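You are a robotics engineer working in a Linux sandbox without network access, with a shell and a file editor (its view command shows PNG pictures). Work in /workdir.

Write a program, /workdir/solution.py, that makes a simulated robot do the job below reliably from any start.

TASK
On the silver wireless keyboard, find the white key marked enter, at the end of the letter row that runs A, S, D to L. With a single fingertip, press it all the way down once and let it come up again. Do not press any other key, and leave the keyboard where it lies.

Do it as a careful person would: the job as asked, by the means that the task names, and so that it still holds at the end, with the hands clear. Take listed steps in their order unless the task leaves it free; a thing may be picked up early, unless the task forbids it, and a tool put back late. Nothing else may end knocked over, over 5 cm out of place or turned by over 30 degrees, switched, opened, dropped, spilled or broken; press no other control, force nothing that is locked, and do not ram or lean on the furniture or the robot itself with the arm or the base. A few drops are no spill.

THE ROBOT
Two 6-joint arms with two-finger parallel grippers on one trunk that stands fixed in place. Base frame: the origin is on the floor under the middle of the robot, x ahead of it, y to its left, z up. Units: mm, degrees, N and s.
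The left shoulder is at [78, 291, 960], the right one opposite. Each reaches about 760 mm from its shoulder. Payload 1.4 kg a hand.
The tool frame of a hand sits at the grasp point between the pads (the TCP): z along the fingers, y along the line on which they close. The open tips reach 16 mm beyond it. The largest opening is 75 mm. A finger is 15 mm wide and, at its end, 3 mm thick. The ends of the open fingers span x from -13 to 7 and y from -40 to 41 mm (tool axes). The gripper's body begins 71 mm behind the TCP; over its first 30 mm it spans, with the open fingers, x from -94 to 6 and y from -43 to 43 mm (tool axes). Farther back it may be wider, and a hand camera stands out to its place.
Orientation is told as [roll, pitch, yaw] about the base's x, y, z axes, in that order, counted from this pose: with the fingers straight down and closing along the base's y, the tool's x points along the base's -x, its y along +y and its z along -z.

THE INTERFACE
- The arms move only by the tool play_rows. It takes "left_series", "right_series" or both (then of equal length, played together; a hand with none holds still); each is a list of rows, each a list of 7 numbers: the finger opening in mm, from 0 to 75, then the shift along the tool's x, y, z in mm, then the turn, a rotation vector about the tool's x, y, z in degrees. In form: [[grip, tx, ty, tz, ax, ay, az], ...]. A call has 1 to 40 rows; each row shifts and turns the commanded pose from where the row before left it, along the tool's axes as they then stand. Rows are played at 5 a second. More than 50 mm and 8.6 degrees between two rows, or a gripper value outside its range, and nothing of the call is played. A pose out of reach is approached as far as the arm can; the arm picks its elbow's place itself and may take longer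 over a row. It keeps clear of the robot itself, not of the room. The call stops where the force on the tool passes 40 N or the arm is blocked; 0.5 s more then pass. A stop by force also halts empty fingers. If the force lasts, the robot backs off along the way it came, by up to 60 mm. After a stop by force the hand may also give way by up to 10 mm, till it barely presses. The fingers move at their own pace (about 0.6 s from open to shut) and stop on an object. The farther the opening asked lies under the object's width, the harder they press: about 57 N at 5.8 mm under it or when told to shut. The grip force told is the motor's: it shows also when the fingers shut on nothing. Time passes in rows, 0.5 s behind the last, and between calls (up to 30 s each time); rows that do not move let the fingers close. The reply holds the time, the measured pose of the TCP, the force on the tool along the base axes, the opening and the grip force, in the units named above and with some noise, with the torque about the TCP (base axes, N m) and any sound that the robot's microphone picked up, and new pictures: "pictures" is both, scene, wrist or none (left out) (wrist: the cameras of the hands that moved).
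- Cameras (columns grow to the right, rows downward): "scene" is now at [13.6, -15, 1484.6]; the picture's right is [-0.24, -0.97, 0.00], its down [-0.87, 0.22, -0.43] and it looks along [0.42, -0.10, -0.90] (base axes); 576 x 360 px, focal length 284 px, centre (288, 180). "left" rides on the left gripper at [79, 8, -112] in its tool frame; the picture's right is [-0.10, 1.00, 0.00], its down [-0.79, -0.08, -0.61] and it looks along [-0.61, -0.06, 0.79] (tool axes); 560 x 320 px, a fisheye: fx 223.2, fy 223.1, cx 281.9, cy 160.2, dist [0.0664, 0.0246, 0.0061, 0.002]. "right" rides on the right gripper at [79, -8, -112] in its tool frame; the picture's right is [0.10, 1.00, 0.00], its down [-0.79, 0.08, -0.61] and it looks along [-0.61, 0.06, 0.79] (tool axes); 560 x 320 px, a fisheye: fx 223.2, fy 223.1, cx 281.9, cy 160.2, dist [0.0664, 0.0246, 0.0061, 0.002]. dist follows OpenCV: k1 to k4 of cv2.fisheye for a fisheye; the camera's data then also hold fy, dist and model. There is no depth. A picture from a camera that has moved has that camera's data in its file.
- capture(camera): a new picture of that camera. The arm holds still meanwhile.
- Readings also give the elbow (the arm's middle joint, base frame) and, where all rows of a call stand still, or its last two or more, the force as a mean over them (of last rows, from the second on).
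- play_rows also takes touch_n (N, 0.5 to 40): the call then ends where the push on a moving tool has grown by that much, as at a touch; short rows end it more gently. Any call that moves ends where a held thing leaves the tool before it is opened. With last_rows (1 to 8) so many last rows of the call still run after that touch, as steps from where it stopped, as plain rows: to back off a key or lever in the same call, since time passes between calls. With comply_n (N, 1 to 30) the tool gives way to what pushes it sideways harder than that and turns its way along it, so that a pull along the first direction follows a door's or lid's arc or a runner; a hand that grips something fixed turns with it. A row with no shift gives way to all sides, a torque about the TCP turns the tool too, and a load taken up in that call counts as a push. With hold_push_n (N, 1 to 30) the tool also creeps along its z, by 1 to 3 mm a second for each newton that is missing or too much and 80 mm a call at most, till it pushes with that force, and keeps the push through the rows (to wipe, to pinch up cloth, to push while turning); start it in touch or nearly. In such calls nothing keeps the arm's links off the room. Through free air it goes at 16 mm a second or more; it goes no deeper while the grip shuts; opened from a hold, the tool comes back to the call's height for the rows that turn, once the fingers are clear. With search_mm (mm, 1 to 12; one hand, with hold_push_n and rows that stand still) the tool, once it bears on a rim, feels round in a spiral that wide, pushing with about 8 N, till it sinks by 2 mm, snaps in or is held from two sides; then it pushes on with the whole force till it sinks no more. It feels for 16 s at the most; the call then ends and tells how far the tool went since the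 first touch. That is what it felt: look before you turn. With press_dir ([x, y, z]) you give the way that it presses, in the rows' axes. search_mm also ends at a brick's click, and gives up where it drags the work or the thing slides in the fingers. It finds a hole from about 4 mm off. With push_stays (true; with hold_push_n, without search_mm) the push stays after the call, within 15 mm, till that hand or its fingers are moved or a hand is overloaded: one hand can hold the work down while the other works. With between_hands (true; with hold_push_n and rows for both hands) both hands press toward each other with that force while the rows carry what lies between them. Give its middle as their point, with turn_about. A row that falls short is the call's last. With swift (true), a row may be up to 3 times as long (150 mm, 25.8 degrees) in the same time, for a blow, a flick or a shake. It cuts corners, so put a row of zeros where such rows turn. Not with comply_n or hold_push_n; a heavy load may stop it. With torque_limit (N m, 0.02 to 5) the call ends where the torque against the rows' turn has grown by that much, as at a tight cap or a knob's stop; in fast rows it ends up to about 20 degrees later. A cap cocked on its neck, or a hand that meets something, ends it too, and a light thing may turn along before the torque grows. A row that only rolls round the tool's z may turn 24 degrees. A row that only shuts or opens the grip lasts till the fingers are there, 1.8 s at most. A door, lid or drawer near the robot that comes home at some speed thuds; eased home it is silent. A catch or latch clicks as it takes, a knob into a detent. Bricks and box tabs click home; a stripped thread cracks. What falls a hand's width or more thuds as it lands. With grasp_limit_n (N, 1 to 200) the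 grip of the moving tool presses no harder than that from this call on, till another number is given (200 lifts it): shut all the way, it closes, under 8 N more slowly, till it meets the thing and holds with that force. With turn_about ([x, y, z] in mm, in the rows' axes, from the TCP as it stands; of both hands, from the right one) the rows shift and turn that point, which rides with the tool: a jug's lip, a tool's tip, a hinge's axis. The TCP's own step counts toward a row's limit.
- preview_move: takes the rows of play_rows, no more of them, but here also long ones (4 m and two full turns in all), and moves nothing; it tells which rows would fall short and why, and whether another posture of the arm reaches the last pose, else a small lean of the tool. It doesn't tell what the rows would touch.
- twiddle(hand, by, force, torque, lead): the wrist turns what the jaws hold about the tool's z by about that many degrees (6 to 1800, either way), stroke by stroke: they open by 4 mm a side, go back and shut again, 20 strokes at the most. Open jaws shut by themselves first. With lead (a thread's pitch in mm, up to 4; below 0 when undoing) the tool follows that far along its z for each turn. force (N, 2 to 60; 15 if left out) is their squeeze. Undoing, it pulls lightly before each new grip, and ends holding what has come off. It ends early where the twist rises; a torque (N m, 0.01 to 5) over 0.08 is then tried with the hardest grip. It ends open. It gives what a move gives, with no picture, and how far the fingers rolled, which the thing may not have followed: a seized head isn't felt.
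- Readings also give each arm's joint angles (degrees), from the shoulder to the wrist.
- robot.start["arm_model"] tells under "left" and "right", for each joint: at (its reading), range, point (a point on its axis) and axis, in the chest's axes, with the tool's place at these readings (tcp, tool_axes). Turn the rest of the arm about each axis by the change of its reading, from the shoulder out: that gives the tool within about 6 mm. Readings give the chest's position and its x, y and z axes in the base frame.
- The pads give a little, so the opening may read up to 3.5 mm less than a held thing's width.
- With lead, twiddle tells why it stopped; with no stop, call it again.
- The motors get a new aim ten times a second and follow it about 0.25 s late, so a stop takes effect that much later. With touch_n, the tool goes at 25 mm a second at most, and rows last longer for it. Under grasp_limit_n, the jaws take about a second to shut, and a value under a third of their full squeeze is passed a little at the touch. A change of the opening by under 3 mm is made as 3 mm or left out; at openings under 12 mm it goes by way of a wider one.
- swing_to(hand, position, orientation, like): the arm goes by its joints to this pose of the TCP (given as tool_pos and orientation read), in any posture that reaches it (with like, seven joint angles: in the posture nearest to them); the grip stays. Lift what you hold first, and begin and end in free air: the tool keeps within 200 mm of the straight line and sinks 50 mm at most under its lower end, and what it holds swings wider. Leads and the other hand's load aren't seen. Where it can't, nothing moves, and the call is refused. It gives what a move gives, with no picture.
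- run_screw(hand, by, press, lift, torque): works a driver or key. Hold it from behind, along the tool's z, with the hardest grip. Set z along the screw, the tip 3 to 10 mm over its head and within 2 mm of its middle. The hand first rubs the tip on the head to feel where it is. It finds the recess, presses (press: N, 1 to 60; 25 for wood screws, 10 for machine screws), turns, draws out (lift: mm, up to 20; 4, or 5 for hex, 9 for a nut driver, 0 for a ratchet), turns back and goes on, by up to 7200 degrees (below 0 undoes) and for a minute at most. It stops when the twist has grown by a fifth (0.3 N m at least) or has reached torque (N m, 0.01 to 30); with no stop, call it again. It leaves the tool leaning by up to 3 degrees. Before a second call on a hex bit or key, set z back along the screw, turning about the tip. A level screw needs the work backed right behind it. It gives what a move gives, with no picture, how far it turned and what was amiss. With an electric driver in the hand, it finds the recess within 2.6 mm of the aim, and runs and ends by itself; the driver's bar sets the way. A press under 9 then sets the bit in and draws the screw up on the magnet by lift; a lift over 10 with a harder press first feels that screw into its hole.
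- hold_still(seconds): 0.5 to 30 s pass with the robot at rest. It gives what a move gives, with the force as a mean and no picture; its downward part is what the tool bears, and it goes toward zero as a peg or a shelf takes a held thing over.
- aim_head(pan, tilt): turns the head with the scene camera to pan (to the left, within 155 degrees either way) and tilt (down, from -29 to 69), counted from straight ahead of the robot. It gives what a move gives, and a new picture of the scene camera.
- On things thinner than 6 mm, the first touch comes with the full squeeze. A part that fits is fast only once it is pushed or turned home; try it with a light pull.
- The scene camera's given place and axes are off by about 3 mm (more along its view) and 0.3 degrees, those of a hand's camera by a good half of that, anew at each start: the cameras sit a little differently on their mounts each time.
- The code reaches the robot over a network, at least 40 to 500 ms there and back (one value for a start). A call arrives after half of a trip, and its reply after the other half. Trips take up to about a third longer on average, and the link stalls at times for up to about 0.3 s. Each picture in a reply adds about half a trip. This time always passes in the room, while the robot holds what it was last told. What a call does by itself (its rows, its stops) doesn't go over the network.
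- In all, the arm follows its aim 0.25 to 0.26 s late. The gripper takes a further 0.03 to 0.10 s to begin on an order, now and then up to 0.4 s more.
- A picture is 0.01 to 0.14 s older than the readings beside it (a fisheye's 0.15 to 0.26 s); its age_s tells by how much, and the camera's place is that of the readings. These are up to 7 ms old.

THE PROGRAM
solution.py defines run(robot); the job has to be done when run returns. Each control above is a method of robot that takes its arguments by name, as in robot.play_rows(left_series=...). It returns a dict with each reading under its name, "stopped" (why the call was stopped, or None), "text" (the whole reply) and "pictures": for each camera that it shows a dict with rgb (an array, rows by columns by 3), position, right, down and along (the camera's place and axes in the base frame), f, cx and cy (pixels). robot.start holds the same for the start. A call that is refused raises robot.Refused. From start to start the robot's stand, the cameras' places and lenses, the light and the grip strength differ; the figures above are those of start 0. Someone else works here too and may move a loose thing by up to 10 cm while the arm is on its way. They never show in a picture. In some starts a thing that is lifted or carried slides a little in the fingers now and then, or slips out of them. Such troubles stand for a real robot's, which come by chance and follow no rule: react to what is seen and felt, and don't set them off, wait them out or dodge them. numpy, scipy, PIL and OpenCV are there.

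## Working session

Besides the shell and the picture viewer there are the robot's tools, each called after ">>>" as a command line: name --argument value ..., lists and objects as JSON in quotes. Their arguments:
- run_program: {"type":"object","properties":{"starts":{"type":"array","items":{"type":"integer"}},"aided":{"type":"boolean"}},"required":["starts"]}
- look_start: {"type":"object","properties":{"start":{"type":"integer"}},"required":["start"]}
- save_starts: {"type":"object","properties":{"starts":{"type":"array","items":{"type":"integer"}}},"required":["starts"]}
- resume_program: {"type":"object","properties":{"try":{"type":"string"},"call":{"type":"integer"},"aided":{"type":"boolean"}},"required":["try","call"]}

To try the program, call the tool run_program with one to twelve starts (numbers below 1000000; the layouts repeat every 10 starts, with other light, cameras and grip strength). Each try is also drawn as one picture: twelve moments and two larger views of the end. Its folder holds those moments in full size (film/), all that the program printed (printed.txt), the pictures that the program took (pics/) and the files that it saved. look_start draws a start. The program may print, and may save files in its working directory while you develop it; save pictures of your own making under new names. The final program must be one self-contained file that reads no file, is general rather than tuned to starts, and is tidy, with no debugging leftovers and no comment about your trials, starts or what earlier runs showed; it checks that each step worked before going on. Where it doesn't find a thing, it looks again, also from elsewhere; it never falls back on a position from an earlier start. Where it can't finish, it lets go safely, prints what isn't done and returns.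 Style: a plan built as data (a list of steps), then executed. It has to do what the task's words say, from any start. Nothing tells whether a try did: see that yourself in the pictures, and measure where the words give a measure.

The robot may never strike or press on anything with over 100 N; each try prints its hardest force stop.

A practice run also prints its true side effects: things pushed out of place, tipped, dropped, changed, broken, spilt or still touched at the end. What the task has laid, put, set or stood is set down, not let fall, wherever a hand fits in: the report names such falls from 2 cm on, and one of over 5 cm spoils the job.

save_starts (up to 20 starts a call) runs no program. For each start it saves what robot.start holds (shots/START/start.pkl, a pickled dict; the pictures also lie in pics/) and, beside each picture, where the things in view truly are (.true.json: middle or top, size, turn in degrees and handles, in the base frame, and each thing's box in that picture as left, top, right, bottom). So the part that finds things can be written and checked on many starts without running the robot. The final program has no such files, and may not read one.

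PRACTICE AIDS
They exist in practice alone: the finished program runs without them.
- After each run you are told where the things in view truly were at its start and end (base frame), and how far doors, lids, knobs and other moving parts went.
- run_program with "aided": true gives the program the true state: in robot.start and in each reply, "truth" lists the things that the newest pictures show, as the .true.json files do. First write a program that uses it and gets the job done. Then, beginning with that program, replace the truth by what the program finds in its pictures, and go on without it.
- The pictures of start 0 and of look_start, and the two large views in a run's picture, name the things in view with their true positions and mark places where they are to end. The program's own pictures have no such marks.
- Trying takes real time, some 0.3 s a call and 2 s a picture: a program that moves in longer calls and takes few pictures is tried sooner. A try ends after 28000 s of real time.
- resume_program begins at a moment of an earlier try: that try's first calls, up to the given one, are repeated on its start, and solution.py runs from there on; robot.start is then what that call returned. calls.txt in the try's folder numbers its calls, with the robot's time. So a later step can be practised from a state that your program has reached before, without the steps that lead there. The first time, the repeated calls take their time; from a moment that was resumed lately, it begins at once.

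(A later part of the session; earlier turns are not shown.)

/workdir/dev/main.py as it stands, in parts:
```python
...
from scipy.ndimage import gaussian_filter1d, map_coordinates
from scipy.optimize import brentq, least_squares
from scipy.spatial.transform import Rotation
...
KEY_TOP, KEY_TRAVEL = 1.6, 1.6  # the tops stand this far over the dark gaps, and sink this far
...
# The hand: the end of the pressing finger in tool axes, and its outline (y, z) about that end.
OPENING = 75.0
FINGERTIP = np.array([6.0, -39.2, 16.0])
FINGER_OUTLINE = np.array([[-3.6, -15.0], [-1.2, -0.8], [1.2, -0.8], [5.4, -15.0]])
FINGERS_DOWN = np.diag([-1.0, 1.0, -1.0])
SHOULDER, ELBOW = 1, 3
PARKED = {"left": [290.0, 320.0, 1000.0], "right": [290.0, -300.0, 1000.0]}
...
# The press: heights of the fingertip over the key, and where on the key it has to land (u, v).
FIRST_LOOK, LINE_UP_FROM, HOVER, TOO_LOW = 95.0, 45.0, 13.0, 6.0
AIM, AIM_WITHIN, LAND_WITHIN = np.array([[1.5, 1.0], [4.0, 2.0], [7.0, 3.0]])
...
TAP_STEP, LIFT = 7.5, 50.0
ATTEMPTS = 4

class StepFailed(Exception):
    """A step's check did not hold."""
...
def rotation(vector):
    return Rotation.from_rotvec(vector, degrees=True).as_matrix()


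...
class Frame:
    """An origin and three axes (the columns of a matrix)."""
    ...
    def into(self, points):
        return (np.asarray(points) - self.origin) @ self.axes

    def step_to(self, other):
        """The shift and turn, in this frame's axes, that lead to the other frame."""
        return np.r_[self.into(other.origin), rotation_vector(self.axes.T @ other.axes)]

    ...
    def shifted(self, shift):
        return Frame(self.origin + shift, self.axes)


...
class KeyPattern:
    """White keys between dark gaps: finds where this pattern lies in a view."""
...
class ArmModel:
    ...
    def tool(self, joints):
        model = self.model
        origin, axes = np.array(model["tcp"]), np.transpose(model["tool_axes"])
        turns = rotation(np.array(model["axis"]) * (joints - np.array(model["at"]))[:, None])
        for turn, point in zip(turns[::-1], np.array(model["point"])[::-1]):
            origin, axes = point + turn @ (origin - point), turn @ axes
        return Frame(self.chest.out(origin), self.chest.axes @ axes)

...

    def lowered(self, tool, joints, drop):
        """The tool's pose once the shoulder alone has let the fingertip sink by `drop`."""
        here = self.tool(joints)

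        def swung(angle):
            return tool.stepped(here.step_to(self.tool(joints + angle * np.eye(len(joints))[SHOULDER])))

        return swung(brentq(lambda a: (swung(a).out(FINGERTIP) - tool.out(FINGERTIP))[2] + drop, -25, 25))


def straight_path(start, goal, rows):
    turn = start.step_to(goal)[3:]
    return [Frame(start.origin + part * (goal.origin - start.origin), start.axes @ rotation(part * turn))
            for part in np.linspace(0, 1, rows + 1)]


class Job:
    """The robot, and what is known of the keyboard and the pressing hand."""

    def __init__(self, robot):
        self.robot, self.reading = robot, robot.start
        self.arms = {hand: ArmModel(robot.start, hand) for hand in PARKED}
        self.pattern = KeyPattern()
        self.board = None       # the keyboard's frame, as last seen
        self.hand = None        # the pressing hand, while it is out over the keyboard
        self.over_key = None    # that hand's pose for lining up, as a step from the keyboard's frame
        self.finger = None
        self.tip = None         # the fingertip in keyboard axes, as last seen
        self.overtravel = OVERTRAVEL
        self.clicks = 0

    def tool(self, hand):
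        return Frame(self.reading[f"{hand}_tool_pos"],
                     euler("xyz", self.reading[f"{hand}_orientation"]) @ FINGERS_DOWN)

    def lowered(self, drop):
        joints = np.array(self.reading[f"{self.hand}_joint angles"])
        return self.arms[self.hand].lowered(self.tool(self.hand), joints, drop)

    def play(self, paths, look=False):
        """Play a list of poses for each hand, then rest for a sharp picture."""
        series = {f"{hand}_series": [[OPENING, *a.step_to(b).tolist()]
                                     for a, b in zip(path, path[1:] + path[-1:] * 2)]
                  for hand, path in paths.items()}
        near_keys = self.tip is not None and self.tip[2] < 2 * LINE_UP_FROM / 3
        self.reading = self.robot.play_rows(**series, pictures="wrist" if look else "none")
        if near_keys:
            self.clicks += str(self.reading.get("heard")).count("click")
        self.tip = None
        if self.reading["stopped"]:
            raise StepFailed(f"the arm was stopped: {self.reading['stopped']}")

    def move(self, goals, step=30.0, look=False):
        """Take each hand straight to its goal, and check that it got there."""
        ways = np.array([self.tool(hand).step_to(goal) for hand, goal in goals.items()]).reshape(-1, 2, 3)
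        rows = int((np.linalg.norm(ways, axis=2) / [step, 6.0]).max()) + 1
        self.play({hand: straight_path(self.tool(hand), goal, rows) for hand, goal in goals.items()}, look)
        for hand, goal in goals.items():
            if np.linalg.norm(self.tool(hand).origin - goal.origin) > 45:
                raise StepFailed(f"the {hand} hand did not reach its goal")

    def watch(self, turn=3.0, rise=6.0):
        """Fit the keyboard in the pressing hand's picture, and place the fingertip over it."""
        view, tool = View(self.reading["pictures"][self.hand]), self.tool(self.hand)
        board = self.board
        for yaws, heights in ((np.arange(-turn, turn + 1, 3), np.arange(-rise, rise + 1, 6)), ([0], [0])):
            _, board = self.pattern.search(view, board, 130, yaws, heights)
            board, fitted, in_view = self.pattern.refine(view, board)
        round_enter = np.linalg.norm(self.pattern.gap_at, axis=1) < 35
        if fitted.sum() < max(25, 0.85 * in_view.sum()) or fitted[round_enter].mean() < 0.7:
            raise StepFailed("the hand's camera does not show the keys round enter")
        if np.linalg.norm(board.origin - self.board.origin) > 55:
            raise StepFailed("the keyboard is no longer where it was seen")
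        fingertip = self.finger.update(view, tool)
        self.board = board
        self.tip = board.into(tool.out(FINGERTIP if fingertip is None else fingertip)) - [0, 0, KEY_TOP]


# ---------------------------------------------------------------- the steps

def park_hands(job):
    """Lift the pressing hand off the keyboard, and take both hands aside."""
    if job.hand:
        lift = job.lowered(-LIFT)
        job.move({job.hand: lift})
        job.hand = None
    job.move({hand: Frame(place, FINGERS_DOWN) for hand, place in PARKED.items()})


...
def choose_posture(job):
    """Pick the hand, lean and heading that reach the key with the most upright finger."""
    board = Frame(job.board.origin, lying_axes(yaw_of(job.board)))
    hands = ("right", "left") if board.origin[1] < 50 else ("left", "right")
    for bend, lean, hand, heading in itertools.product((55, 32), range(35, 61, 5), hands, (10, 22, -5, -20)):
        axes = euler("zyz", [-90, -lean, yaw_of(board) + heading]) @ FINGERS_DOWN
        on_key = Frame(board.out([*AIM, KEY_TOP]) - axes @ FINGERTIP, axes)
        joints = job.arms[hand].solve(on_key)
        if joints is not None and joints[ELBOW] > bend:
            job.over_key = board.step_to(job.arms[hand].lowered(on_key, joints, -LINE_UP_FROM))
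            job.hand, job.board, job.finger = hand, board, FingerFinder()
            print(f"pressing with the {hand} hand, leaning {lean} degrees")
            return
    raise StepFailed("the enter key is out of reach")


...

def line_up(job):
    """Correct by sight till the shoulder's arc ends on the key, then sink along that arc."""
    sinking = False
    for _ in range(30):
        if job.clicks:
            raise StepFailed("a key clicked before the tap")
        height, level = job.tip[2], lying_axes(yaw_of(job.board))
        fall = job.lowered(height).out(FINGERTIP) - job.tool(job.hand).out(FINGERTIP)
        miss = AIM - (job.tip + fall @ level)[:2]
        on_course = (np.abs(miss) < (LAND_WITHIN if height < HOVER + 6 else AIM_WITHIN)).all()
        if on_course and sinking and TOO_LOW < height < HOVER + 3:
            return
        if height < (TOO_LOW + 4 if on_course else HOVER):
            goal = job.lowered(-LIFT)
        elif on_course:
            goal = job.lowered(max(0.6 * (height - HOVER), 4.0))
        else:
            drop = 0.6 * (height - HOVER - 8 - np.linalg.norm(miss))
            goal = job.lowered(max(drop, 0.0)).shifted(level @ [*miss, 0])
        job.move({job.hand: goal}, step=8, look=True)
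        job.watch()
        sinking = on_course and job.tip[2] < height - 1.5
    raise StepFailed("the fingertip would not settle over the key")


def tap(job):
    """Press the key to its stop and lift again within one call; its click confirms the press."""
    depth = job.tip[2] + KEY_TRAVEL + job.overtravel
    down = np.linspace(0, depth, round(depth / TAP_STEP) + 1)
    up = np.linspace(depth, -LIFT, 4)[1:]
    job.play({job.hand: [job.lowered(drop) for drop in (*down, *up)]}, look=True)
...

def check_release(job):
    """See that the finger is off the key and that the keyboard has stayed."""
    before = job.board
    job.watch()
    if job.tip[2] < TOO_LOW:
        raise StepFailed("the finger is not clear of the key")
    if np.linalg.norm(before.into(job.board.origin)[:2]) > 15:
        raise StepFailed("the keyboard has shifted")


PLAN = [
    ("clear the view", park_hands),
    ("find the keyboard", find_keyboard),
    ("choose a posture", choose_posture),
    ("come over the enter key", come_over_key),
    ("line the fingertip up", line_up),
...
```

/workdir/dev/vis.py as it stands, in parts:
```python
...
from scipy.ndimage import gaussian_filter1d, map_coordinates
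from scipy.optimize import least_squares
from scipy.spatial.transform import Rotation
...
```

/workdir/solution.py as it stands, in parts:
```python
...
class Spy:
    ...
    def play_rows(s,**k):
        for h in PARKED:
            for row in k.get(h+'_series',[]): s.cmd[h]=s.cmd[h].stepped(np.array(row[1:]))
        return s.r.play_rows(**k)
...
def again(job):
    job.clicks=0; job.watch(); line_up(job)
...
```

>>> run_program --starts '[107,103,102]' --aided true

```text
start 107: the program ran to its end; ended at 348 s after 116 calls; force stops 8, the hardest at 40 N; side effects: none; picture: runs/012_start107/film.png
truly, at the start (base frame, mm): enter key middle [627.0, -15.0, 749.0], slid to -0.0 (shut 0.0, open 2.0); forward arrow key middle [589.0, -27.0, 746.0], slid to -0.0 (shut 0.0, open 2.0); down arrow key middle [589.0, -7.0, 746.0], slid to -0.0 (shut 0.0, open 2.0); alt key middle [589.0, 193.0, 746.0], slid to -0.0 (shut 0.0, open 2.0); space key middle [589.0, 100.0, 746.0], slid to -0.0 (shut 0.0, open 2.0); up arrow key middle [608.0, -20.0, 748.0], slid to -0.0 (shut 0.0, open 2.0); control key middle [589.0, 222.0, 746.0], slid to -0.0 (shut 0.0, open 2.0); slash key middle [608.0, 7.0, 748.0], slid to -0.0 (shut 0.0, open 2.0); shift key middle [608.0, 214.0, 748.0], slid to -0.0 (shut 0.0, open 2.0); full stop key middle [608.0, 27.0, 748.0], slid to -0.0 (shut 0.0, open 2.0); caps key middle [627.0, 219.0, 749.0], slid to -0.0 (shut 0.0, open 2.0); close bracket key middle [645.0, -22.0, 750.0], slid to -0.0 (shut 0.0, open 2.0); open bracket key middle [645.0, 2.0, 750.0], slid to -0.0 (shut 0.0, open 2.0); tab key middle [645.0, 222.0, 750.0], slid to -0.0 (shut 0.0, open 2.0); backspace key middle [664.0, -17.0, 752.0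], slid to -0.0 (shut 0.0, open 2.0); wireless keyboard middle [640.0, 100.0, 747.0], turned -90.0 degrees
truly, at the end (base frame, mm): enter key middle [644.0, -6.0, 749.0], slid to -0.0 (shut 0.0, open 2.0); control key middle [597.0, 229.0, 746.0], slid to -0.0 (shut 0.0, open 2.0); alt key middle [598.0, 200.0, 746.0], slid to -0.0 (shut 0.0, open 2.0); shift key middle [616.0, 223.0, 748.0], slid to -0.0 (shut 0.0, open 2.0); caps key middle [634.0, 228.0, 749.0], slid to -0.0 (shut 0.0, open 2.0); tab key middle [653.0, 231.0, 750.0], slid to -0.0 (shut 0.0, open 2.0)
truly, parts that move: enter key slides from 0 (shut) to 2 (open) mm: -0 at the start, -0 to 1.6 on the way, -0 at the end; forward arrow key slides from 0 (shut) to 2 (open) mm: -0 at the start, -0 to -0 on the way, -0 at the end; down arrow key slides from 0 (shut) to 2 (open) mm: -0 at the start, -0 to -0 on the way, -0 at the end; alt key slides from 0 (shut) to 2 (open) mm: -0 at the start, -0 to -0 on the way, -0 at the end; space key slides from 0 (shut) to 2 (open) mm: -0 at the start, -0 to -0 on the way, -0 at the end; up arrow key slides from 0 (shut) to 2 (open) mm: -0 at the start, -0 to -0 on the way, -0 at the end; control key slides from 0 (shut) to 2 (open) mm: -0 at the start, -0 to -0 on the way, -0 at the end; slash key slides from 0 (shut) to 2 (open) mm: -0 at the start, -0 to -0 on the way, -0 at the end
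enter key seen at [623. -12. 756.]
pressing with the right hand, leaning 40 degrees
STOPPED stopped in row 3 (right hand): the force on the tool passed its limit at 40 N (the readings are from after the stop); the commanded pose is now the measured one
STOPPED stopped in row 3 (right hand): the force on the tool passed its limit at 40 N (the readings are from after the stop); the commanded pose is now the measured one
STOPPED stopped in row 3 (right hand): the force on the tool passed its limit at 40 N (the readings are from after the stop); the commanded pose is now the measured one
STOPPED stopped in row 3 (right hand): the force on the tool passed its limit at 40 N (the readings are from after the stop); the commanded pose is now the measured one
STOPPED stopped in row 3 (right hand): the force on the tool passed its limit at 40 N (the readings are from after the stop); the commanded pose is now the measured one
STOPPED stopped in row 3 (right hand): the force on the tool passed its limit at 40 N (the readings are from after the stop); the commanded pose is now the measured one
STOPPED stopped in row 3 (right hand): the force on the tool passed its limit at 40 N (the readings are from after the stop); the commanded pose is now the measured one
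STOPPED stopped in row 3 (right hand): the force on the tool passed its limit at 40 N (the readings are from after the stop); the commanded pose is now the measured one
n1 ot12 d1 1112121
n1 ot20 d0 2121212
n1 ot20 d2 1111221
n2 ot18 d1 2211212
s1.5 1211111
s3 1211312

start 103: the program ran to its end; ended at 290 s after 102 calls; force stops 3, the hardest at 40 N; side effects: none; picture: runs/012_start103/film.png
truly, at the start (base frame, mm): enter key middle [627.0, -15.0, 749.0], slid to -0.0 (shut 0.0, open 2.0); space key middle [589.0, 100.0, 746.0], slid to -0.0 (shut 0.0, open 2.0); back arrow key middle [589.0, 12.0, 746.0], slid to -0.0 (shut 0.0, open 2.0); alt key middle [589.0, 193.0, 746.0], slid to -0.0 (shut 0.0, open 2.0); letter v key middle [608.0, 124.0, 748.0], slid to -0.0 (shut 0.0, open 2.0); up arrow key middle [608.0, -20.0, 748.0], slid to -0.0 (shut 0.0, open 2.0); control key middle [589.0, 222.0, 746.0], slid to -0.0 (shut 0.0, open 2.0); shift key middle [608.0, 214.0, 748.0], slid to -0.0 (shut 0.0, open 2.0); close bracket key middle [645.0, -22.0, 750.0], slid to -0.0 (shut 0.0, open 2.0)
truly, at the end (base frame, mm): enter key middle [632.0, -12.0, 749.0], slid to -0.0 (shut 0.0, open 2.0); control key middle [591.0, 224.0, 746.0], slid to -0.0 (shut 0.0, open 2.0); alt key middle [592.0, 194.0, 746.0], slid to -0.0 (shut 0.0, open 2.0); shift key middle [610.0, 217.0, 748.0], slid to -0.0 (shut 0.0, open 2.0); caps key middle [628.0, 222.0, 749.0], slid to -0.0 (shut 0.0, open 2.0); tab key middle [647.0, 224.0, 750.0], slid to -0.0 (shut 0.0, open 2.0); space key middle [593.0, 102.0, 746.0], slid to -0.0 (shut 0.0, open 2.0)
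truly, parts that move: enter key slides from 0 (shut) to 2 (open) mm: -0 at the start, -0 to 0.8 on the way, -0 at the end; space key slides from 0 (shut) to 2 (open) mm: -0 at the start, -0 to -0 on the way, -0 at the end; back arrow key slides from 0 (shut) to 2 (open) mm: -0 at the start, -0 to -0 on the way, -0 at the end; alt key slides from 0 (shut) to 2 (open) mm: -0 at the start, -0 to -0 on the way, -0 at the end; letter v key slides from 0 (shut) to 2 (open) mm: -0 at the start, -0 to -0 on the way, -0 at the end; up arrow key slides from 0 (shut) to 2 (open) mm: -0 at the start, -0 to -0 on the way, -0 at the end; control key slides from 0 (shut) to 2 (open) mm: -0 at the start, -0 to -0 on the way, -0 at the end; shift key slides from 0 (shut) to 2 (open) mm: -0 at the start, -0 to -0 on the way, -0 at the end
enter key seen at [619.  -4. 764.]
pressing with the right hand, leaning 40 degrees
STOPPED stopped in row 3 (right hand): the force on the tool passed its limit at 40 N (the readings are from after the stop); the commanded pose is now the measured one
STOPPED stopped in row 3 (right hand): the force on the tool passed its limit at 40 N (the readings are from after the stop); the commanded pose is now the measured one
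STOPPED stopped in row 3 (right hand): the force on the tool passed its limit at 40 N (the readings are from after the stop); the commanded pose is now the measured one
n1 ot12 d1 1211211
n1 ot20 d0 1111111
n1 ot20 d2 1111111
n2 ot18 d1 1111121
s1.5 1111111
s3 1111111

start 102: the program ran to its end; ended at 304 s after 114 calls; force stops 7, the hardest at 40 N; side effects: none; picture: runs/012_start102/film.png
truly, at the start (base frame, mm): enter key middle [527.0, -15.0, 749.0], slid to -0.0 (shut 0.0, open 2.0); space key middle [489.0, 100.0, 746.0], slid to -0.0 (shut 0.0, open 2.0); alt key middle [489.0, 193.0, 746.0], slid to -0.0 (shut 0.0, open 2.0); letter v key middle [508.0, 124.0, 748.0], slid to -0.0 (shut 0.0, open 2.0); letter c key middle [508.0, 144.0, 748.0], slid to -0.0 (shut 0.0, open 2.0); letter b key middle [508.0, 105.0, 748.0], slid to -0.0 (shut 0.0, open 2.0); letter x key middle [508.0, 163.0, 748.0], slid to -0.0 (shut 0.0, open 2.0); letter n key middle [508.0, 85.0, 748.0], slid to -0.0 (shut 0.0, open 2.0); control key middle [489.0, 222.0, 746.0], slid to -0.0 (shut 0.0, open 2.0); letter z key middle [508.0, 183.0, 748.0], slid to -0.0 (shut 0.0, open 2.0); letter m key middle [508.0, 66.0, 748.0], slid to -0.0 (shut 0.0, open 2.0); comma key middle [508.0, 46.0, 748.0], slid to -0.0 (shut 0.0, open 2.0); letter f key middle [527.0, 134.0, 749.0], slid to -0.0 (shut 0.0, open 2.0); letter g key middle [527.0, 115.0, 749.0], slid to -0.0 (shut 0.0, open 2.0); shift key middle [508.0, 214.0, 748.0], slid to -0.0 (shut 0.0, open 2.0); letter d key middle [527.0, 154.0, 749.0], slid to -0.0 (shut 0.0, open 2.0)
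truly, at the end (base frame, mm): enter key middle [541.0, -7.0, 749.0], slid to -0.0 (shut 0.0, open 2.0); control key middle [495.0, 228.0, 746.0], slid to -0.0 (shut 0.0, open 2.0); alt key middle [496.0, 199.0, 746.0], slid to -0.0 (shut 0.0, open 2.0); shift key middle [514.0, 222.0, 748.0], slid to -0.0 (shut 0.0, open 2.0); caps key middle [532.0, 227.0, 749.0], slid to -0.0 (shut 0.0, open 2.0); letter z key middle [515.0, 190.0, 748.0], slid to -0.0 (shut 0.0, open 2.0); letter a key middle [533.0, 200.0, 749.0], slid to -0.0 (shut 0.0, open 2.0); letter x key middle [516.0, 171.0, 748.0], slid to -0.0 (shut 0.0, open 2.0); tab key middle [551.0, 230.0, 750.0], slid to -0.0 (shut 0.0, open 2.0); letter s key middle [534.0, 181.0, 749.0], slid to -0.0 (shut 0.0, open 2.0); letter c key middle [517.0, 151.0, 748.0], slid to -0.0 (shut 0.0, open 2.0); letter q key middle [552.0, 206.0, 750.0], slid to -0.0 (shut 0.0, open 2.0); number one key middle [569.0, 236.0, 752.0], slid to -0.0 (shut 0.0, open 2.0); letter d key middle [535.0, 162.0, 749.0], slid to -0.0 (shut 0.0, open 2.0); letter w key middle [552.0, 187.0, 750.0], slid to -0.0 (shut 0.0, open 2.0); number two key middle [570.0, 217.0, 752.0], slid to -0.0 (shut 0.0, open 2.0)
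truly, parts that move: enter key slides from 0 (shut) to 2 (open) mm: -0 at the start, -0 to 1.6 on the way, -0 at the end; space key slides from 0 (shut) to 2 (open) mm: -0 at the start, -0 to -0 on the way, -0 at the end; alt key slides from 0 (shut) to 2 (open) mm: -0 at the start, -0 to -0 on the way, -0 at the end; letter v key slides from 0 (shut) to 2 (open) mm: -0 at the start, -0 to -0 on the way, -0 at the end; letter c key slides from 0 (shut) to 2 (open) mm: -0 at the start, -0 to -0 on the way, -0 at the end; letter b key slides from 0 (shut) to 2 (open) mm: -0 at the start, -0 to -0 on the way, -0 at the end; letter x key slides from 0 (shut) to 2 (open) mm: -0 at the start, -0 to -0 on the way, -0 at the end; letter n key slides from 0 (shut) to 2 (open) mm: -0 at the start, -0 to -0 on the way, -0 at the end
enter key seen at [521.  -8. 753.]
pressing with the right hand, leaning 35 degrees
STOPPED stopped in row 3 (right hand): the force on the tool passed its limit at 40 N (the readings are from after the stop); the commanded pose is now the measured one
STOPPED stopped in row 2 (right hand): the force on the tool passed its limit at 40 N (the readings are from after the stop); the commanded pose is now the measured one
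STOPPED stopped in row 3 (right hand): the force on the tool passed its limit at 40 N (the readings are from after the stop); the commanded pose is now the measured one
STOPPED stopped in row 3 (right hand): the force on the tool passed its limit at 40 N (the readings are from after the stop); the commanded pose is now the measured one
STOPPED stopped in row 2 (right hand): the force on the tool passed its limit at 40 N (the readings are from after the stop); the commanded pose is now the measured one
STOPPED stopped in row 3 (right hand): the force on the tool passed its limit at 40 N (the readings are from after the stop); the commanded pose is now the measured one
STOPPED stopped in row 3 (right hand): the force on the tool passed its limit at 40 N (the readings are from after the stop); the commanded pose is now the measured one
n1 ot12 d1 1111211
n1 ot20 d0 1111111
n1 ot20 d2 1111111
n2 ot18 d1 1111111
s1.5 1111111
s3 1111111
```

```bash
cd /workdir; cp dev/main.py dev/main_v2.py; python - <<'EOF'
s=open('dev/main.py').read()
def rep(a,b):
    global s
    assert s.count(a)==1,(a,s.count(a)); s=s.replace(a,b)
def between(a,b,new):
    global s
    i=s.index(a); j=s.index(b,i); s=s[:i]+new+s[j:]
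rep("from scipy.optimize import brentq, least_squares","from scipy.optimize import least_squares")
rep("OPENING = 75.0\nFINGERTIP = np.array([6.0, -39.2, 16.0])","OPENING, FULL_OPENING = 16.0, 75.0\nFINGERTIP = np.array([6.0, -OPENING / 2 - 1.7, 16.0])")
rep("SHOULDER, ELBOW = 1, 3","ELBOW = 3")
between("FIRST_LOOK, LINE_UP_FROM","ATTEMPTS",'''FIRST_LOOK, LINE_UP_FROM, HOVER, HOVER_WITHIN = 95.0, 45.0, 12.0, 3.5
AIM, AIM_WITHIN = np.array([1.5, 2.5]), np.array([5.0, 2.0])
OVERTRAVEL = 6.0
LIFT = 50.0
LEANS = (60, 55, 65, 50)
''')
between("    def lowered(self, tool, joints, drop):","def straight_path","\n")
between("    def lowered(self, drop):","    def play(self","")
rep("        self.overtravel = OVERTRAVEL","        self.stroke = None      # its way in those axes for each mm that the hand opens\n        self.overtravel = OVERTRAVEL")
between("    def play(self","    def move(self",'''    def play(self, rows, look=False):
        """Play each hand's rows; near the keys, count the clicks that they make."""
        near_keys = self.tip is not None and self.tip[2] < LINE_UP_FROM - 10
        self.reading = self.robot.play_rows(**{f"{hand}_series": rows[hand] for hand in rows},
                                            pictures="wrist" if look else "none")
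        if near_keys:
            self.clicks += str(self.reading.get("heard")).count("click")
        self.tip = None
        if self.reading["stopped"]:
            raise StepFailed(f"the arm was stopped: {self.reading['stopped']}")

''')
rep("self.play({hand: straight_path(self.tool(hand), goal, rows) for hand, goal in goals.items()}, look)","self.play({hand: straight_rows(self.tool(hand), goal, rows) for hand, goal in goals.items()}, look)")
between("def straight_path","class Job",'''def straight_rows(start, goal, count):
    """Rows that lead straight from one pose to another, then rest for a sharp picture."""
    turn = start.step_to(goal)[3:]
    path = [Frame(start.origin + part * (goal.origin - start.origin), start.axes @ rotation(part * turn))
            for part in np.linspace(0, 1, count + 1)]
    return [[OPENING, *a.step_to(b).tolist()] for a, b in zip(path, path[1:] + [goal] * 2)] + [[OPENING,0,0,0,0,0,0]]


''')
rep("- [0, 0, KEY_TOP]\n\n\n# ----","- [0, 0, KEY_TOP]\n        self.stroke = -0.5 * tool.axes[:, 1] @ board.axes\n\n\n# ----")
rep('''        lift = job.lowered(-LIFT)
        job.move({job.hand: lift})''','''        job.move({job.hand: job.tool(job.hand).shifted([0, 0, LIFT])})''')
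rep("for bend, lean, hand, heading in itertools.product((55, 32), range(35, 61, 5), hands, (10, 22, -5, -20)):","for lean, hand, heading in itertools.product(LEANS, hands, (10, 22, -5, -20)):")
rep("joints[ELBOW] > bend:","joints[ELBOW] > 35:")
rep("job.over_key = board.step_to(job.arms[hand].lowered(on_key, joints, -LINE_UP_FROM))","job.over_key = board.step_to(on_key.shifted(board.axes @ [0, 8, LINE_UP_FROM]))")
between("def line_up(job):","def check_release",'''def line_up(job):
    """Sink, correcting by sight, till the opening finger would land on the key's middle."""
    for _ in range(24):
        if job.clicks:
            raise StepFailed("a key clicked before the tap")
        height, slant = job.tip[2], job.stroke[:2] / job.stroke[2]
        miss = AIM - (job.tip[:2] - slant * height)
        if (np.abs(miss) < AIM_WITHIN).all() and abs(height - HOVER) < HOVER_WITHIN:
            return
        way = np.r_[AIM + slant * HOVER, HOVER] - job.tip
        if way[2] < 0:
            way[2] *= 0.6
        job.move({job.hand: job.tool(job.hand).shifted(job.board.axes @ way)}, step=8, look=True)
        job.watch()
    raise StepFailed("the fingertip would not settle over the key")


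def tap(job):
    """With the arm at rest, open the hand till the key is at its stop, and shut it again."""
    wide = OPENING + (job.tip[2] + KEY_TRAVEL + job.overtravel) / -job.stroke[2]
    openings = [min(float(wide), FULL_OPENING), OPENING, OPENING]
    job.play({job.hand: [[opening] + [0] * 6 for opening in openings]}, look=True)
    if job.clicks == 0:
        job.overtravel += 3
        raise StepFailed("the key did not click")
    if job.clicks > 1:
        raise StepFailed(f"{job.clicks} clicks were heard instead of one")


''')
rep("if job.tip[2] < TOO_LOW:","if job.tip[2] < 4:")
open('dev/main.py','w').write(s)
EOF
cat > dev/exp2.py <<'EOF'

import pickle
np.set_printoptions(precision=1,suppress=True,linewidth=220)
OUT=open('exp.txt','w')
def log(*a): print(*a,file=OUT,flush=True)
_watch,_refine=Job.watch,KeyPattern.refine
_S={}
def refine(s,*a):
    b,f,v=_refine(s,*a); _S['fit']=(int(f.sum()),int(v.sum())); return b,f,v
def keyval(job):
    return {t['name'][:5]:round(t['now'],2) for t in job.reading.get('truth',[]) if abs(t.get('now',0))>0.01}
def watch(job,*a,**k):
    try: _watch(job,*a,**k)
    except StepFailed as e:
        log('WATCH FAILED',e,_S); raise
    r=job.reading
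    log('   tip',job.tip,'board',job.board.origin,_S['fit'],'fs',job.finger.SHIFTS[job.finger.contrast.argmax()][1:],'q',np.array(r[job.hand+'_joint angles'])[[0,1,3,4,5,6]],r[job.hand+'_opening'],r.get('heard') or '',keyval(job) or '')
Job.watch,KeyPattern.refine=watch,refine
def prepare(robot):
    job=Job(robot)
    for name,step in PLAN[:5]: step(job)
    return job
def grip(job,gs,look=False):
    job.reading=r=job.robot.play_rows(**{job.hand+'_series':[[float(min(g,75))]+[0]*6 for g in gs]},pictures='wrist' if look else 'none')
    if r['stopped']: print('STOPPED',r['stopped'][:60])
    return str(r.get('heard')).count('click')
def wide(job,depth): return OPENING+(job.tip[2]+depth)/-job.stroke[2]
EOF
cat > dev/e10.py <<'EOF'
def run(robot):
    job=prepare(robot); h=job.hand
    log('stroke',job.stroke*100)
    g0=wide(job,-3)
    for g in np.arange(g0,76,3.2):
        c=grip(job,[g],look=True); r=job.reading
        log('  open',round(g,1),r[h+'_opening'],'depth',round((r[h+'_opening']-OPENING)*-job.stroke[2]-job.tip[2],1),c,keyval(job),r[h+'_tool_pos'],r[h+'_joint angles'],r[h+'_wrist_force'],r['t'])
    log('close',grip(job,[OPENING],look=True)); job.watch(); line_up(job)
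    res={}
    for k in range(6):
        for ot in (4,7):
            t0=job.reading['t']; b0=job.board
            c=grip(job,[wide(job,KEY_TRAVEL+ot),OPENING,OPENING],look=True); job.watch()
            log('RESULT',ot,c,round(job.reading['t']-t0,1),b0.into(job.board.origin)); res.setdefault(ot,[]).append(c)
            line_up(job)
    print(res)
    park_hands(job)
EOF
cat dev/main.py dev/exp2.py dev/e10.py > solution.py; python -c "import ast;ast.parse(open('solution.py').read())"; grep -n "lowered\|TOO_LOW" solution.py
```

```text
(no output)
```

>>> run_program --starts '[107,102]' --aided true

```text
start 107: the program crashed; ended at 55 s after 26 calls; force stops 0; side effects: keyboard was pushed out of place; kb enter is still touched; picture: runs/013_start107/film.png
truly, at the start (base frame, mm): enter key middle [627.0, -15.0, 749.0], slid to -0.0 (shut 0.0, open 2.0); forward arrow key middle [589.0, -27.0, 746.0], slid to -0.0 (shut 0.0, open 2.0); down arrow key middle [589.0, -7.0, 746.0], slid to -0.0 (shut 0.0, open 2.0); alt key middle [589.0, 193.0, 746.0], slid to -0.0 (shut 0.0, open 2.0); space key middle [589.0, 100.0, 746.0], slid to -0.0 (shut 0.0, open 2.0); up arrow key middle [608.0, -20.0, 748.0], slid to -0.0 (shut 0.0, open 2.0); control key middle [589.0, 222.0, 746.0], slid to -0.0 (shut 0.0, open 2.0); slash key middle [608.0, 7.0, 748.0], slid to -0.0 (shut 0.0, open 2.0); shift key middle [608.0, 214.0, 748.0], slid to -0.0 (shut 0.0, open 2.0); full stop key middle [608.0, 27.0, 748.0], slid to -0.0 (shut 0.0, open 2.0); caps key middle [627.0, 219.0, 749.0], slid to -0.0 (shut 0.0, open 2.0); close bracket key middle [645.0, -22.0, 750.0], slid to -0.0 (shut 0.0, open 2.0); open bracket key middle [645.0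, 2.0, 750.0], slid to -0.0 (shut 0.0, open 2.0); tab key middle [645.0, 222.0, 750.0], slid to -0.0 (shut 0.0, open 2.0); backspace key middle [664.0, -17.0, 752.0], slid to -0.0 (shut 0.0, open 2.0); wireless keyboard middle [640.0, 100.0, 747.0], turned -90.0 degrees
truly, at the end (base frame, mm): enter key middle [684.0, -2.0, 829.0], slid to -0.0 (shut 0.0, open 2.0); up arrow key middle [666.0, -8.0, 829.0], slid to -0.0 (shut 0.0, open 2.0); close bracket key middle [703.0, -8.0, 833.0], slid to -0.0 (shut 0.0, open 2.0); forward arrow key middle [647.0, -16.0, 830.0], slid to -0.0 (shut 0.0, open 2.0); down arrow key middle [647.0, 2.0, 824.0], slid to -0.0 (shut 0.0, open 2.0); slash key middle [665.0, 17.0, 821.0], slid to -0.0 (shut 0.0, open 2.0); open bracket key middle [702.0, 15.0, 825.0], slid to -0.0 (shut 0.0, open 2.0); semicolon key middle [683.0, 28.0, 819.0], slid to -0.0 (shut 0.0, open 2.0); backspace key middle [721.0, -2.0, 832.0], slid to -0.0 (shut 0.0, open 2.0); back arrow key middle [646.0, 21.0, 818.0], slid to -0.0 (shut 0.0, open 2.0); full stop key middle [664.0, 36.0, 815.0], slid to -0.0 (shut 0.0, open 2.0); letter p key middle [701.0, 33.0, 819.0], slid to -0.0 (shut 0.0, open 2.0); equals key middle [720.0, 25.0, 823.0], slid to -0.0 (shut 0.0, open 2.0); delete key middle [737.0, -11.0, 837.0], slid to -0.0 (shut 0.0, open 2.0); letter l key middle [682.0, 46.0, 813.0], slid to -0.0 (shut 0.0, open 2.0); print key middle [737.0, 8.0, 831.0], slid to -0.0 (shut 0.0, open 2.0)
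truly, parts that move: enter key slides from 0 (shut) to 2 (open) mm: -0 at the start, -0 to 1.2 on the way, -0 at the end; forward arrow key slides from 0 (shut) to 2 (open) mm: -0 at the start, -0 to -0 on the way, -0 at the end; down arrow key slides from 0 (shut) to 2 (open) mm: -0 at the start, -0 to -0 on the way, -0 at the end; alt key slides from 0 (shut) to 2 (open) mm: -0 at the start, -0 to -0 on the way, -0 at the end; space key slides from 0 (shut) to 2 (open) mm: -0 at the start, -0 to -0 on the way, -0 at the end; up arrow key slides from 0 (shut) to 2 (open) mm: -0 at the start, -0 to -0 on the way, -0 at the end; control key slides from 0 (shut) to 2 (open) mm: -0 at the start, -0 to -0 on the way, -0 at the end; slash key slides from 0 (shut) to 2 (open) mm: -0 at the start, -0 to -0 on the way, -0 at the end
enter key seen at [621. -12. 759.]
pressing with the right hand, leaning 60 degrees
Traceback (most recent call last):
  File "solution.py", line 531, in run
    log('close',grip(job,[OPENING],look=True)); job.watch(); line_up(job)
                                                             ~~~~~~~^^^^^
  File "solution.py", line 437, in line_up
    job.watch()
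    ~~~~~~~~~^^
  File "solution.py", line 509, in watch
    try: _watch(job,*a,**k)
         ~~~~~~^^^^^^^^^^^^
  File "solution.py", line 357, in watch
    raise StepFailed("the hand's camera does not show the keys round enter")
<run_path>.StepFailed: the hand's camera does not show the keys round enter

start 102: the program crashed; ended at 41 s after 24 calls; force stops 0; side effects: keyboard was pushed out of place; kb enter is still touched; picture: runs/013_start102/film.png
truly, at the start (base frame, mm): enter key middle [527.0, -15.0, 749.0], slid to -0.0 (shut 0.0, open 2.0); space key middle [489.0, 100.0, 746.0], slid to -0.0 (shut 0.0, open 2.0); alt key middle [489.0, 193.0, 746.0], slid to -0.0 (shut 0.0, open 2.0); letter v key middle [508.0, 124.0, 748.0], slid to -0.0 (shut 0.0, open 2.0); letter c key middle [508.0, 144.0, 748.0], slid to -0.0 (shut 0.0, open 2.0); letter b key middle [508.0, 105.0, 748.0], slid to -0.0 (shut 0.0, open 2.0); letter x key middle [508.0, 163.0, 748.0], slid to -0.0 (shut 0.0, open 2.0); letter n key middle [508.0, 85.0, 748.0], slid to -0.0 (shut 0.0, open 2.0); control key middle [489.0, 222.0, 746.0], slid to -0.0 (shut 0.0, open 2.0); letter z key middle [508.0, 183.0, 748.0], slid to -0.0 (shut 0.0, open 2.0); letter m key middle [508.0, 66.0, 748.0], slid to -0.0 (shut 0.0, open 2.0); comma key middle [508.0, 46.0, 748.0], slid to -0.0 (shut 0.0, open 2.0); letter f key middle [527.0, 134.0, 749.0], slid to -0.0 (shut 0.0, open 2.0); letter g key middle [527.0, 115.0, 749.0], slid to -0.0 (shut 0.0, open 2.0); shift key middle [508.0, 214.0, 748.0], slid to -0.0 (shut 0.0, open 2.0); letter d key middle [527.0, 154.0, 749.0], slid to -0.0 (shut 0.0, open 2.0)
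truly, at the end (base frame, mm): enter key middle [553.0, -8.0, 789.0], slid to -0.0 (shut 0.0, open 2.0); up arrow key middle [534.0, -14.0, 789.0], slid to -0.0 (shut 0.0, open 2.0); close bracket key middle [572.0, -14.0, 792.0], slid to -0.0 (shut 0.0, open 2.0); forward arrow key middle [516.0, -22.0, 789.0], slid to -0.0 (shut 0.0, open 2.0); slash key middle [534.0, 13.0, 785.0], slid to -0.0 (shut 0.0, open 2.0); open bracket key middle [571.0, 10.0, 788.0], slid to -0.0 (shut 0.0, open 2.0); down arrow key middle [515.0, -2.0, 786.0], slid to -0.0 (shut 0.0, open 2.0); backspace key middle [590.0, -9.0, 793.0], slid to -0.0 (shut 0.0, open 2.0); semicolon key middle [552.0, 23.0, 784.0], slid to -0.0 (shut 0.0, open 2.0); back arrow key middle [515.0, 17.0, 782.0], slid to -0.0 (shut 0.0, open 2.0); letter p key middle [570.0, 29.0, 785.0], slid to -0.0 (shut 0.0, open 2.0); full stop key middle [533.0, 32.0, 782.0], slid to -0.0 (shut 0.0, open 2.0); equals key middle [589.0, 20.0, 788.0], slid to -0.0 (shut 0.0, open 2.0); delete key middle [606.0, -18.0, 795.0], slid to -0.0 (shut 0.0, open 2.0); print key middle [605.0, 1.0, 792.0], slid to -0.0 (shut 0.0, open 2.0); letter l key middle [551.0, 42.0, 781.0], slid to -0.0 (shut 0.0, open 2.0)
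truly, parts that move: enter key slides from 0 (shut) to 2 (open) mm: -0 at the start, -0 to 1.3 on the way, -0 at the end; space key slides from 0 (shut) to 2 (open) mm: -0 at the start, -0 to -0 on the way, -0 at the end; alt key slides from 0 (shut) to 2 (open) mm: -0 at the start, -0 to -0 on the way, -0 at the end; letter v key slides from 0 (shut) to 2 (open) mm: -0 at the start, -0 to -0 on the way, -0 at the end; letter c key slides from 0 (shut) to 2 (open) mm: -0 at the start, -0 to -0 on the way, -0 at the end; letter b key slides from 0 (shut) to 2 (open) mm: -0 at the start, -0 to -0 on the way, -0 at the end; letter x key slides from 0 (shut) to 2 (open) mm: -0 at the start, -0 to -0 on the way, -0 at the end; letter n key slides from 0 (shut) to 2 (open) mm: -0 at the start, -0 to -0 on the way, -0 at the end
enter key seen at [521.  -8. 753.]
pressing with the right hand, leaning 60 degrees
Traceback (most recent call last):
  File "solution.py", line 531, in run
    log('close',grip(job,[OPENING],look=True)); job.watch(); line_up(job)
                                                             ~~~~~~~^^^^^
  File "solution.py", line 437, in line_up
    job.watch()
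    ~~~~~~~~~^^
  File "solution.py", line 509, in watch
    try: _watch(job,*a,**k)
         ~~~~~~^^^^^^^^^^^^
  File "solution.py", line 357, in watch
    raise StepFailed("the hand's camera does not show the keys round enter")
<run_path>.StepFailed: the hand's camera does not show the keys round enter
```

```bash
cd /workdir; cut -c1-190 runs/013_start107/exp.txt | head -42; echo; cut -c1-190 runs/013_start102/exp.txt | head -30
```

```text
   tip [  1.   10.2 103.6] board [623.8 -13.5 751.5] (60, 60) fs [-0.6 -1.4] q [ 26.3  45.8  94.2 -19.  104.1  98.2] 16.3  
   tip [ 0.1 10.7 42.3] board [624.5 -14.5 751.5] (59, 59) fs [-0.8 -1.4] q [ 26.1  55.1  93.1 -27.1 104.   98.2] 16.3  
   tip [-0.5 10.  25.3] board [624.3 -13.4 751.7] (60, 60) fs [-0.6 -1. ] q [ 26.2  57.8  92.4 -29.3 104.1  98.2] 16.3  
   tip [-0.2  9.6 18.1] board [624.8 -14.5 751.4] (60, 60) fs [-0.6 -1. ] q [ 26.1  59.   92.2 -30.1 104.   98.2] 16.3  
   tip [-0.2 10.4 13.9] board [624.9 -14.6 751.5] (60, 60) fs [-0.6 -1. ] q [ 26.   59.9  91.6 -30.5 104.   98.2] 16.3  
stroke [  3.8 -27.3 -41.7]
  open 42.2 42.2 depth -3.0 0 {} [626.5, -20.2, 784.5] [26.1, 59.8, 0.0, 91.7, -30.4, 104.1, 98.2] [-0.5, 0.4, -0.1] 24.6
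  open 45.4 45.3 depth -1.7 0 {} [626.7, -20.5, 784.5] [26.1, 59.8, 0.0, 91.7, -30.4, 104.1, 98.2] [0.9, 0.3, -0.3] 26.4
  open 48.6 48.4 depth -0.4 0 {} [626.6, -20.2, 784.5] [26.1, 59.8, 0.0, 91.7, -30.4, 104.1, 98.2] [-0.7, 1.0, 0.6] 28.1
  open 51.8 51.3 depth 0.8 0 {} [626.7, -20.6, 784.5] [26.1, 59.8, 0.0, 91.7, -30.4, 104.1, 98.2] [1.0, 0.9, -0.6] 29.3
  open 55.0 55.2 depth 2.4 0 {'enter': 0.4} [626.6, -20.3, 784.5] [26.1, 59.8, 0.0, 91.7, -30.4, 104.1, 98.2] [-0.2, -0.1, -0.5] 31.0
  open 58.2 58.3 depth 3.7 1 {'enter': 0.4} [626.9, -20.6, 784.7] [26.1, 59.8, 0.0, 91.7, -30.5, 104.1, 98.2] [-0.3, 0.3, 0.8] 32.7
  open 61.4 61.2 depth 4.9 1 {'enter': 1.2} [627.1, -20.8, 785.4] [26.1, 59.8, 0.0, 91.7, -30.6, 104.1, 98.2] [-0.1, 0.6, -0.6] 34.0
  open 64.6 64.2 depth 6.2 0 {'enter': 0.9} [627.9, -20.1, 786.8] [26.1, 59.8, 0.0, 91.6, -31.0, 104.2, 98.2] [-1.5, 0.0, 0.7] 35.2
  open 67.8 68.2 depth 7.9 0 {'enter': 1.2} [628.8, -19.9, 788.1] [26.1, 59.8, 0.0, 91.6, -31.3, 104.1, 98.2] [-0.7, 0.4, 1.5] 36.4
  open 71.0 71.1 depth 9.1 0 {'enter': 0.8} [629.0, -19.7, 789.9] [26.1, 59.7, 0.0, 91.6, -31.3, 104.2, 98.2] [-1.0, -0.4, 0.8] 37.6
  open 74.2 73.9 depth 10.2 0 {'enter': 1.2} [629.5, -19.4, 790.6] [26.1, 59.7, 0.0, 91.5, -31.4, 104.2, 98.2] [-1.8, -0.3, 1.4] 39.4
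close 0
   tip [ 1.2 -0.8 -3.3] board [628.6 -15.6 757.9] (60, 60) fs [-0.6 -0.8] q [ 26.1  60.   91.9 -28.5 104.1  97.7] 15.8  
   tip [ 1.2 -0.8 -3.5] board [632.1 -16.2 757.9] (61, 61) fs [-0.6 -0.6] q [ 25.7  60.1  89.4 -24.3 103.4  97.5] 15.8  
   tip [ 1.1 -0.9 -3.4] board [637.8 -15.8 762.8] (61, 61) fs [-0.6 -0.6] q [ 25.3  60.   86.7 -20.4 102.9  97. ] 15.8  
   tip [ 0.9 -0.8 -3.1] board [650.1 -12.8 777.8] (60, 60) fs [-0.6 -0.8] q [ 24.9  59.9  82.7 -16.5 102.2  97.2] 15.8  
   tip [ 1.1 -0.6 -2.2] board [660.6  -8.3 796. ] (60, 60) fs [-0.6 -0.6] q [ 24.7  59.4  78.9 -12.8 101.5  97.3] 15.8  
   tip [ 1.1 -0.5 -2. ] board [670.5  -5.9 811.1] (60, 60) fs [-0.6 -0.6] q [ 24.3  59.4  74.8  -8.8 100.9  97.1] 15.8  
WATCH FAILED the hand's camera does not show the keys round enter {'fit': (0, 0)}

   tip [ 2.3  7.1 90.2] board [527.1  -7.6 755.4] (59, 59) fs [-1.4 -4.2] q [ 33.3  33.4 119.8 -30.6 109.9 102.1] 16.0  
   tip [-3.5 13.4 47.3] board [527.1  -9.5 755.2] (59, 59) fs [-0.6  1.8] q [ 33.   42.1 118.  -37.8 109.9 102. ] 16.0  
   tip [ 0.  13.7 26.9] board [526.4 -10.  755. ] (59, 59) fs [-0.6  1.4] q [ 32.6  46.1 117.9 -41.9 109.8 102. ] 16.0  
   tip [ 0.2 12.4 19.2] board [525.9  -9.3 754.9] (59, 59) fs [-0.6  1.4] q [ 32.7  47.7 117.9 -43.7 109.9 102. ] 16.0  
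   tip [ 1.  12.  14.5] board [525.1  -8.3 755.1] (59, 59) fs [-0.6  1.4] q [ 32.8  48.5 117.9 -44.5 109.9 102. ] 16.0  
stroke [  4.9 -28.  -41.1]
  open 43.8 44.1 depth -2.9 0 {} [527.9, -17.3, 789.0] [32.8, 48.5, 0.0, 117.9, -44.6, 109.9, 102.0] [0.5, -0.1, 1.7] 21.7
  open 47.0 47.2 depth -1.6 0 {} [528.0, -17.1, 789.1] [32.9, 48.6, 0.0, 117.9, -44.8, 109.9, 102.0] [-0.4, -0.7, 2.6] 22.5
  open 50.2 49.9 depth -0.5 0 {} [529.0, -17.2, 790.2] [32.8, 48.6, 0.0, 117.9, -45.1, 109.9, 102.0] [-0.3, -0.5, 2.9] 23.4
  open 53.4 53.0 depth 0.8 0 {} [528.9, -17.5, 789.9] [32.8, 48.6, 0.0, 117.9, -44.9, 109.9, 102.0] [0.1, 0.4, -1.2] 24.2
  open 56.6 56.9 depth 2.4 1 {'enter': 1.2} [529.0, -17.3, 790.1] [32.8, 48.6, 0.0, 117.9, -45.0, 109.9, 102.1] [-0.2, -1.5, 1.6] 25.6
  open 59.8 60.1 depth 3.7 0 {'enter': 0.8} [528.8, -16.3, 790.9] [32.9, 48.6, 0.0, 117.9, -45.1, 110.0, 102.1] [-0.2, -1.0, 1.2] 26.9
  open 63.0 62.8 depth 4.8 0 {'enter': 1.3} [528.9, -16.4, 791.4] [32.9, 48.6, 0.0, 117.9, -45.3, 110.0, 102.0] [-0.8, -0.9, 3.2] 27.8
  open 66.2 65.9 depth 6.1 0 {'enter': 1.2} [529.7, -16.0, 792.6] [32.9, 48.6, 0.0, 117.9, -45.7, 110.0, 102.0] [-2.0, -1.9, 2.8] 28.6
  open 69.4 69.8 depth 7.7 0 {'enter': 1.3} [530.6, -15.9, 794.6] [32.9, 48.5, 0.0, 117.9, -46.0, 110.1, 102.0] [-0.8, -0.9, 1.8] 29.9
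  open 72.6 72.5 depth 8.8 0 {'enter': 1.3} [531.2, -15.8, 795.7] [32.8, 48.5, 0.0, 117.9, -46.2, 110.1, 102.1] [-0.5, -0.5, 2.1] 30.8
  open 75.8 72.5 depth 8.8 0 {'enter': 1.3} [531.2, -15.8, 795.7] [32.8, 48.5, 0.0, 117.9, -46.2, 110.1, 102.1] [0.0, -0.5, 1.8] 31.6
close 0
   tip [ 2.3  1.4 -1.1] board [529.1 -10.4 759.9] (59, 59) fs [-0.6  1.6] q [ 32.8  49.2 118.2 -43.7 109.8 101.7] 16.4  
   tip [ 1.9  1.1 -1.4] board [530.4 -12.4 758.1] (59, 59) fs [-0.6  1.6] q [ 32.5  48.8 117.2 -40.8 109.6 101.7] 16.4  
   tip [ 1.7  1.3 -1.4] board [534.6 -11.6 764.7] (59, 59) fs [-0.6  1.4] q [ 32.1  47.4 115.4 -36.2 108.8 101.2] 16.4  
   tip [ 2.2  1.2 -1.4] board [539.6 -10.5 773.9] (59, 59) fs [-0.6  1.4] q [ 31.8  45.8 113.6 -32.  108.6 100.5] 16.4  
WATCH FAILED the hand's camera does not show the keys round enter {'fit': (0, 1)}
```

```bash
cd /workdir; ls runs/013_start107/pics | grep right.png | tr '\n' ' '; f=($(ls runs/013_start107/pics/*_right.png)); python - <<EOF
import cv2,numpy as np
fs="${f[5]} ${f[16]} ${f[17]} ${f[21]}".split()
ims=[cv2.resize(cv2.imread(x)[40:240,160:420],None,fx=2.6,fy=2.6,interpolation=cv2.INTER_CUBIC) for x in fs]
cv2.imwrite('/tmp/m.png',np.vstack([np.hstack(ims[:2]),np.hstack(ims[2:])]))
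print(fs)
EOF
```

```text
000_right.png 005_right.png 006_right.png 008_right.png 009_right.png 010_right.png 012_right.png 013_right.png 014_right.png 016_right.png 017_right.png 018_right.png 019_right.png 021_right.png 022_right.png 023_right.png 024_right.png 026_right.png 027_right.png 028_right.png 030_right.png 031_right.png 032_right.png 034_right.png ['runs/013_start107/pics/010_right.png', 'runs/013_start107/pics/024_right.png', 'runs/013_start107/pics/026_right.png', 'runs/013_start107/pics/031_right.png']
```

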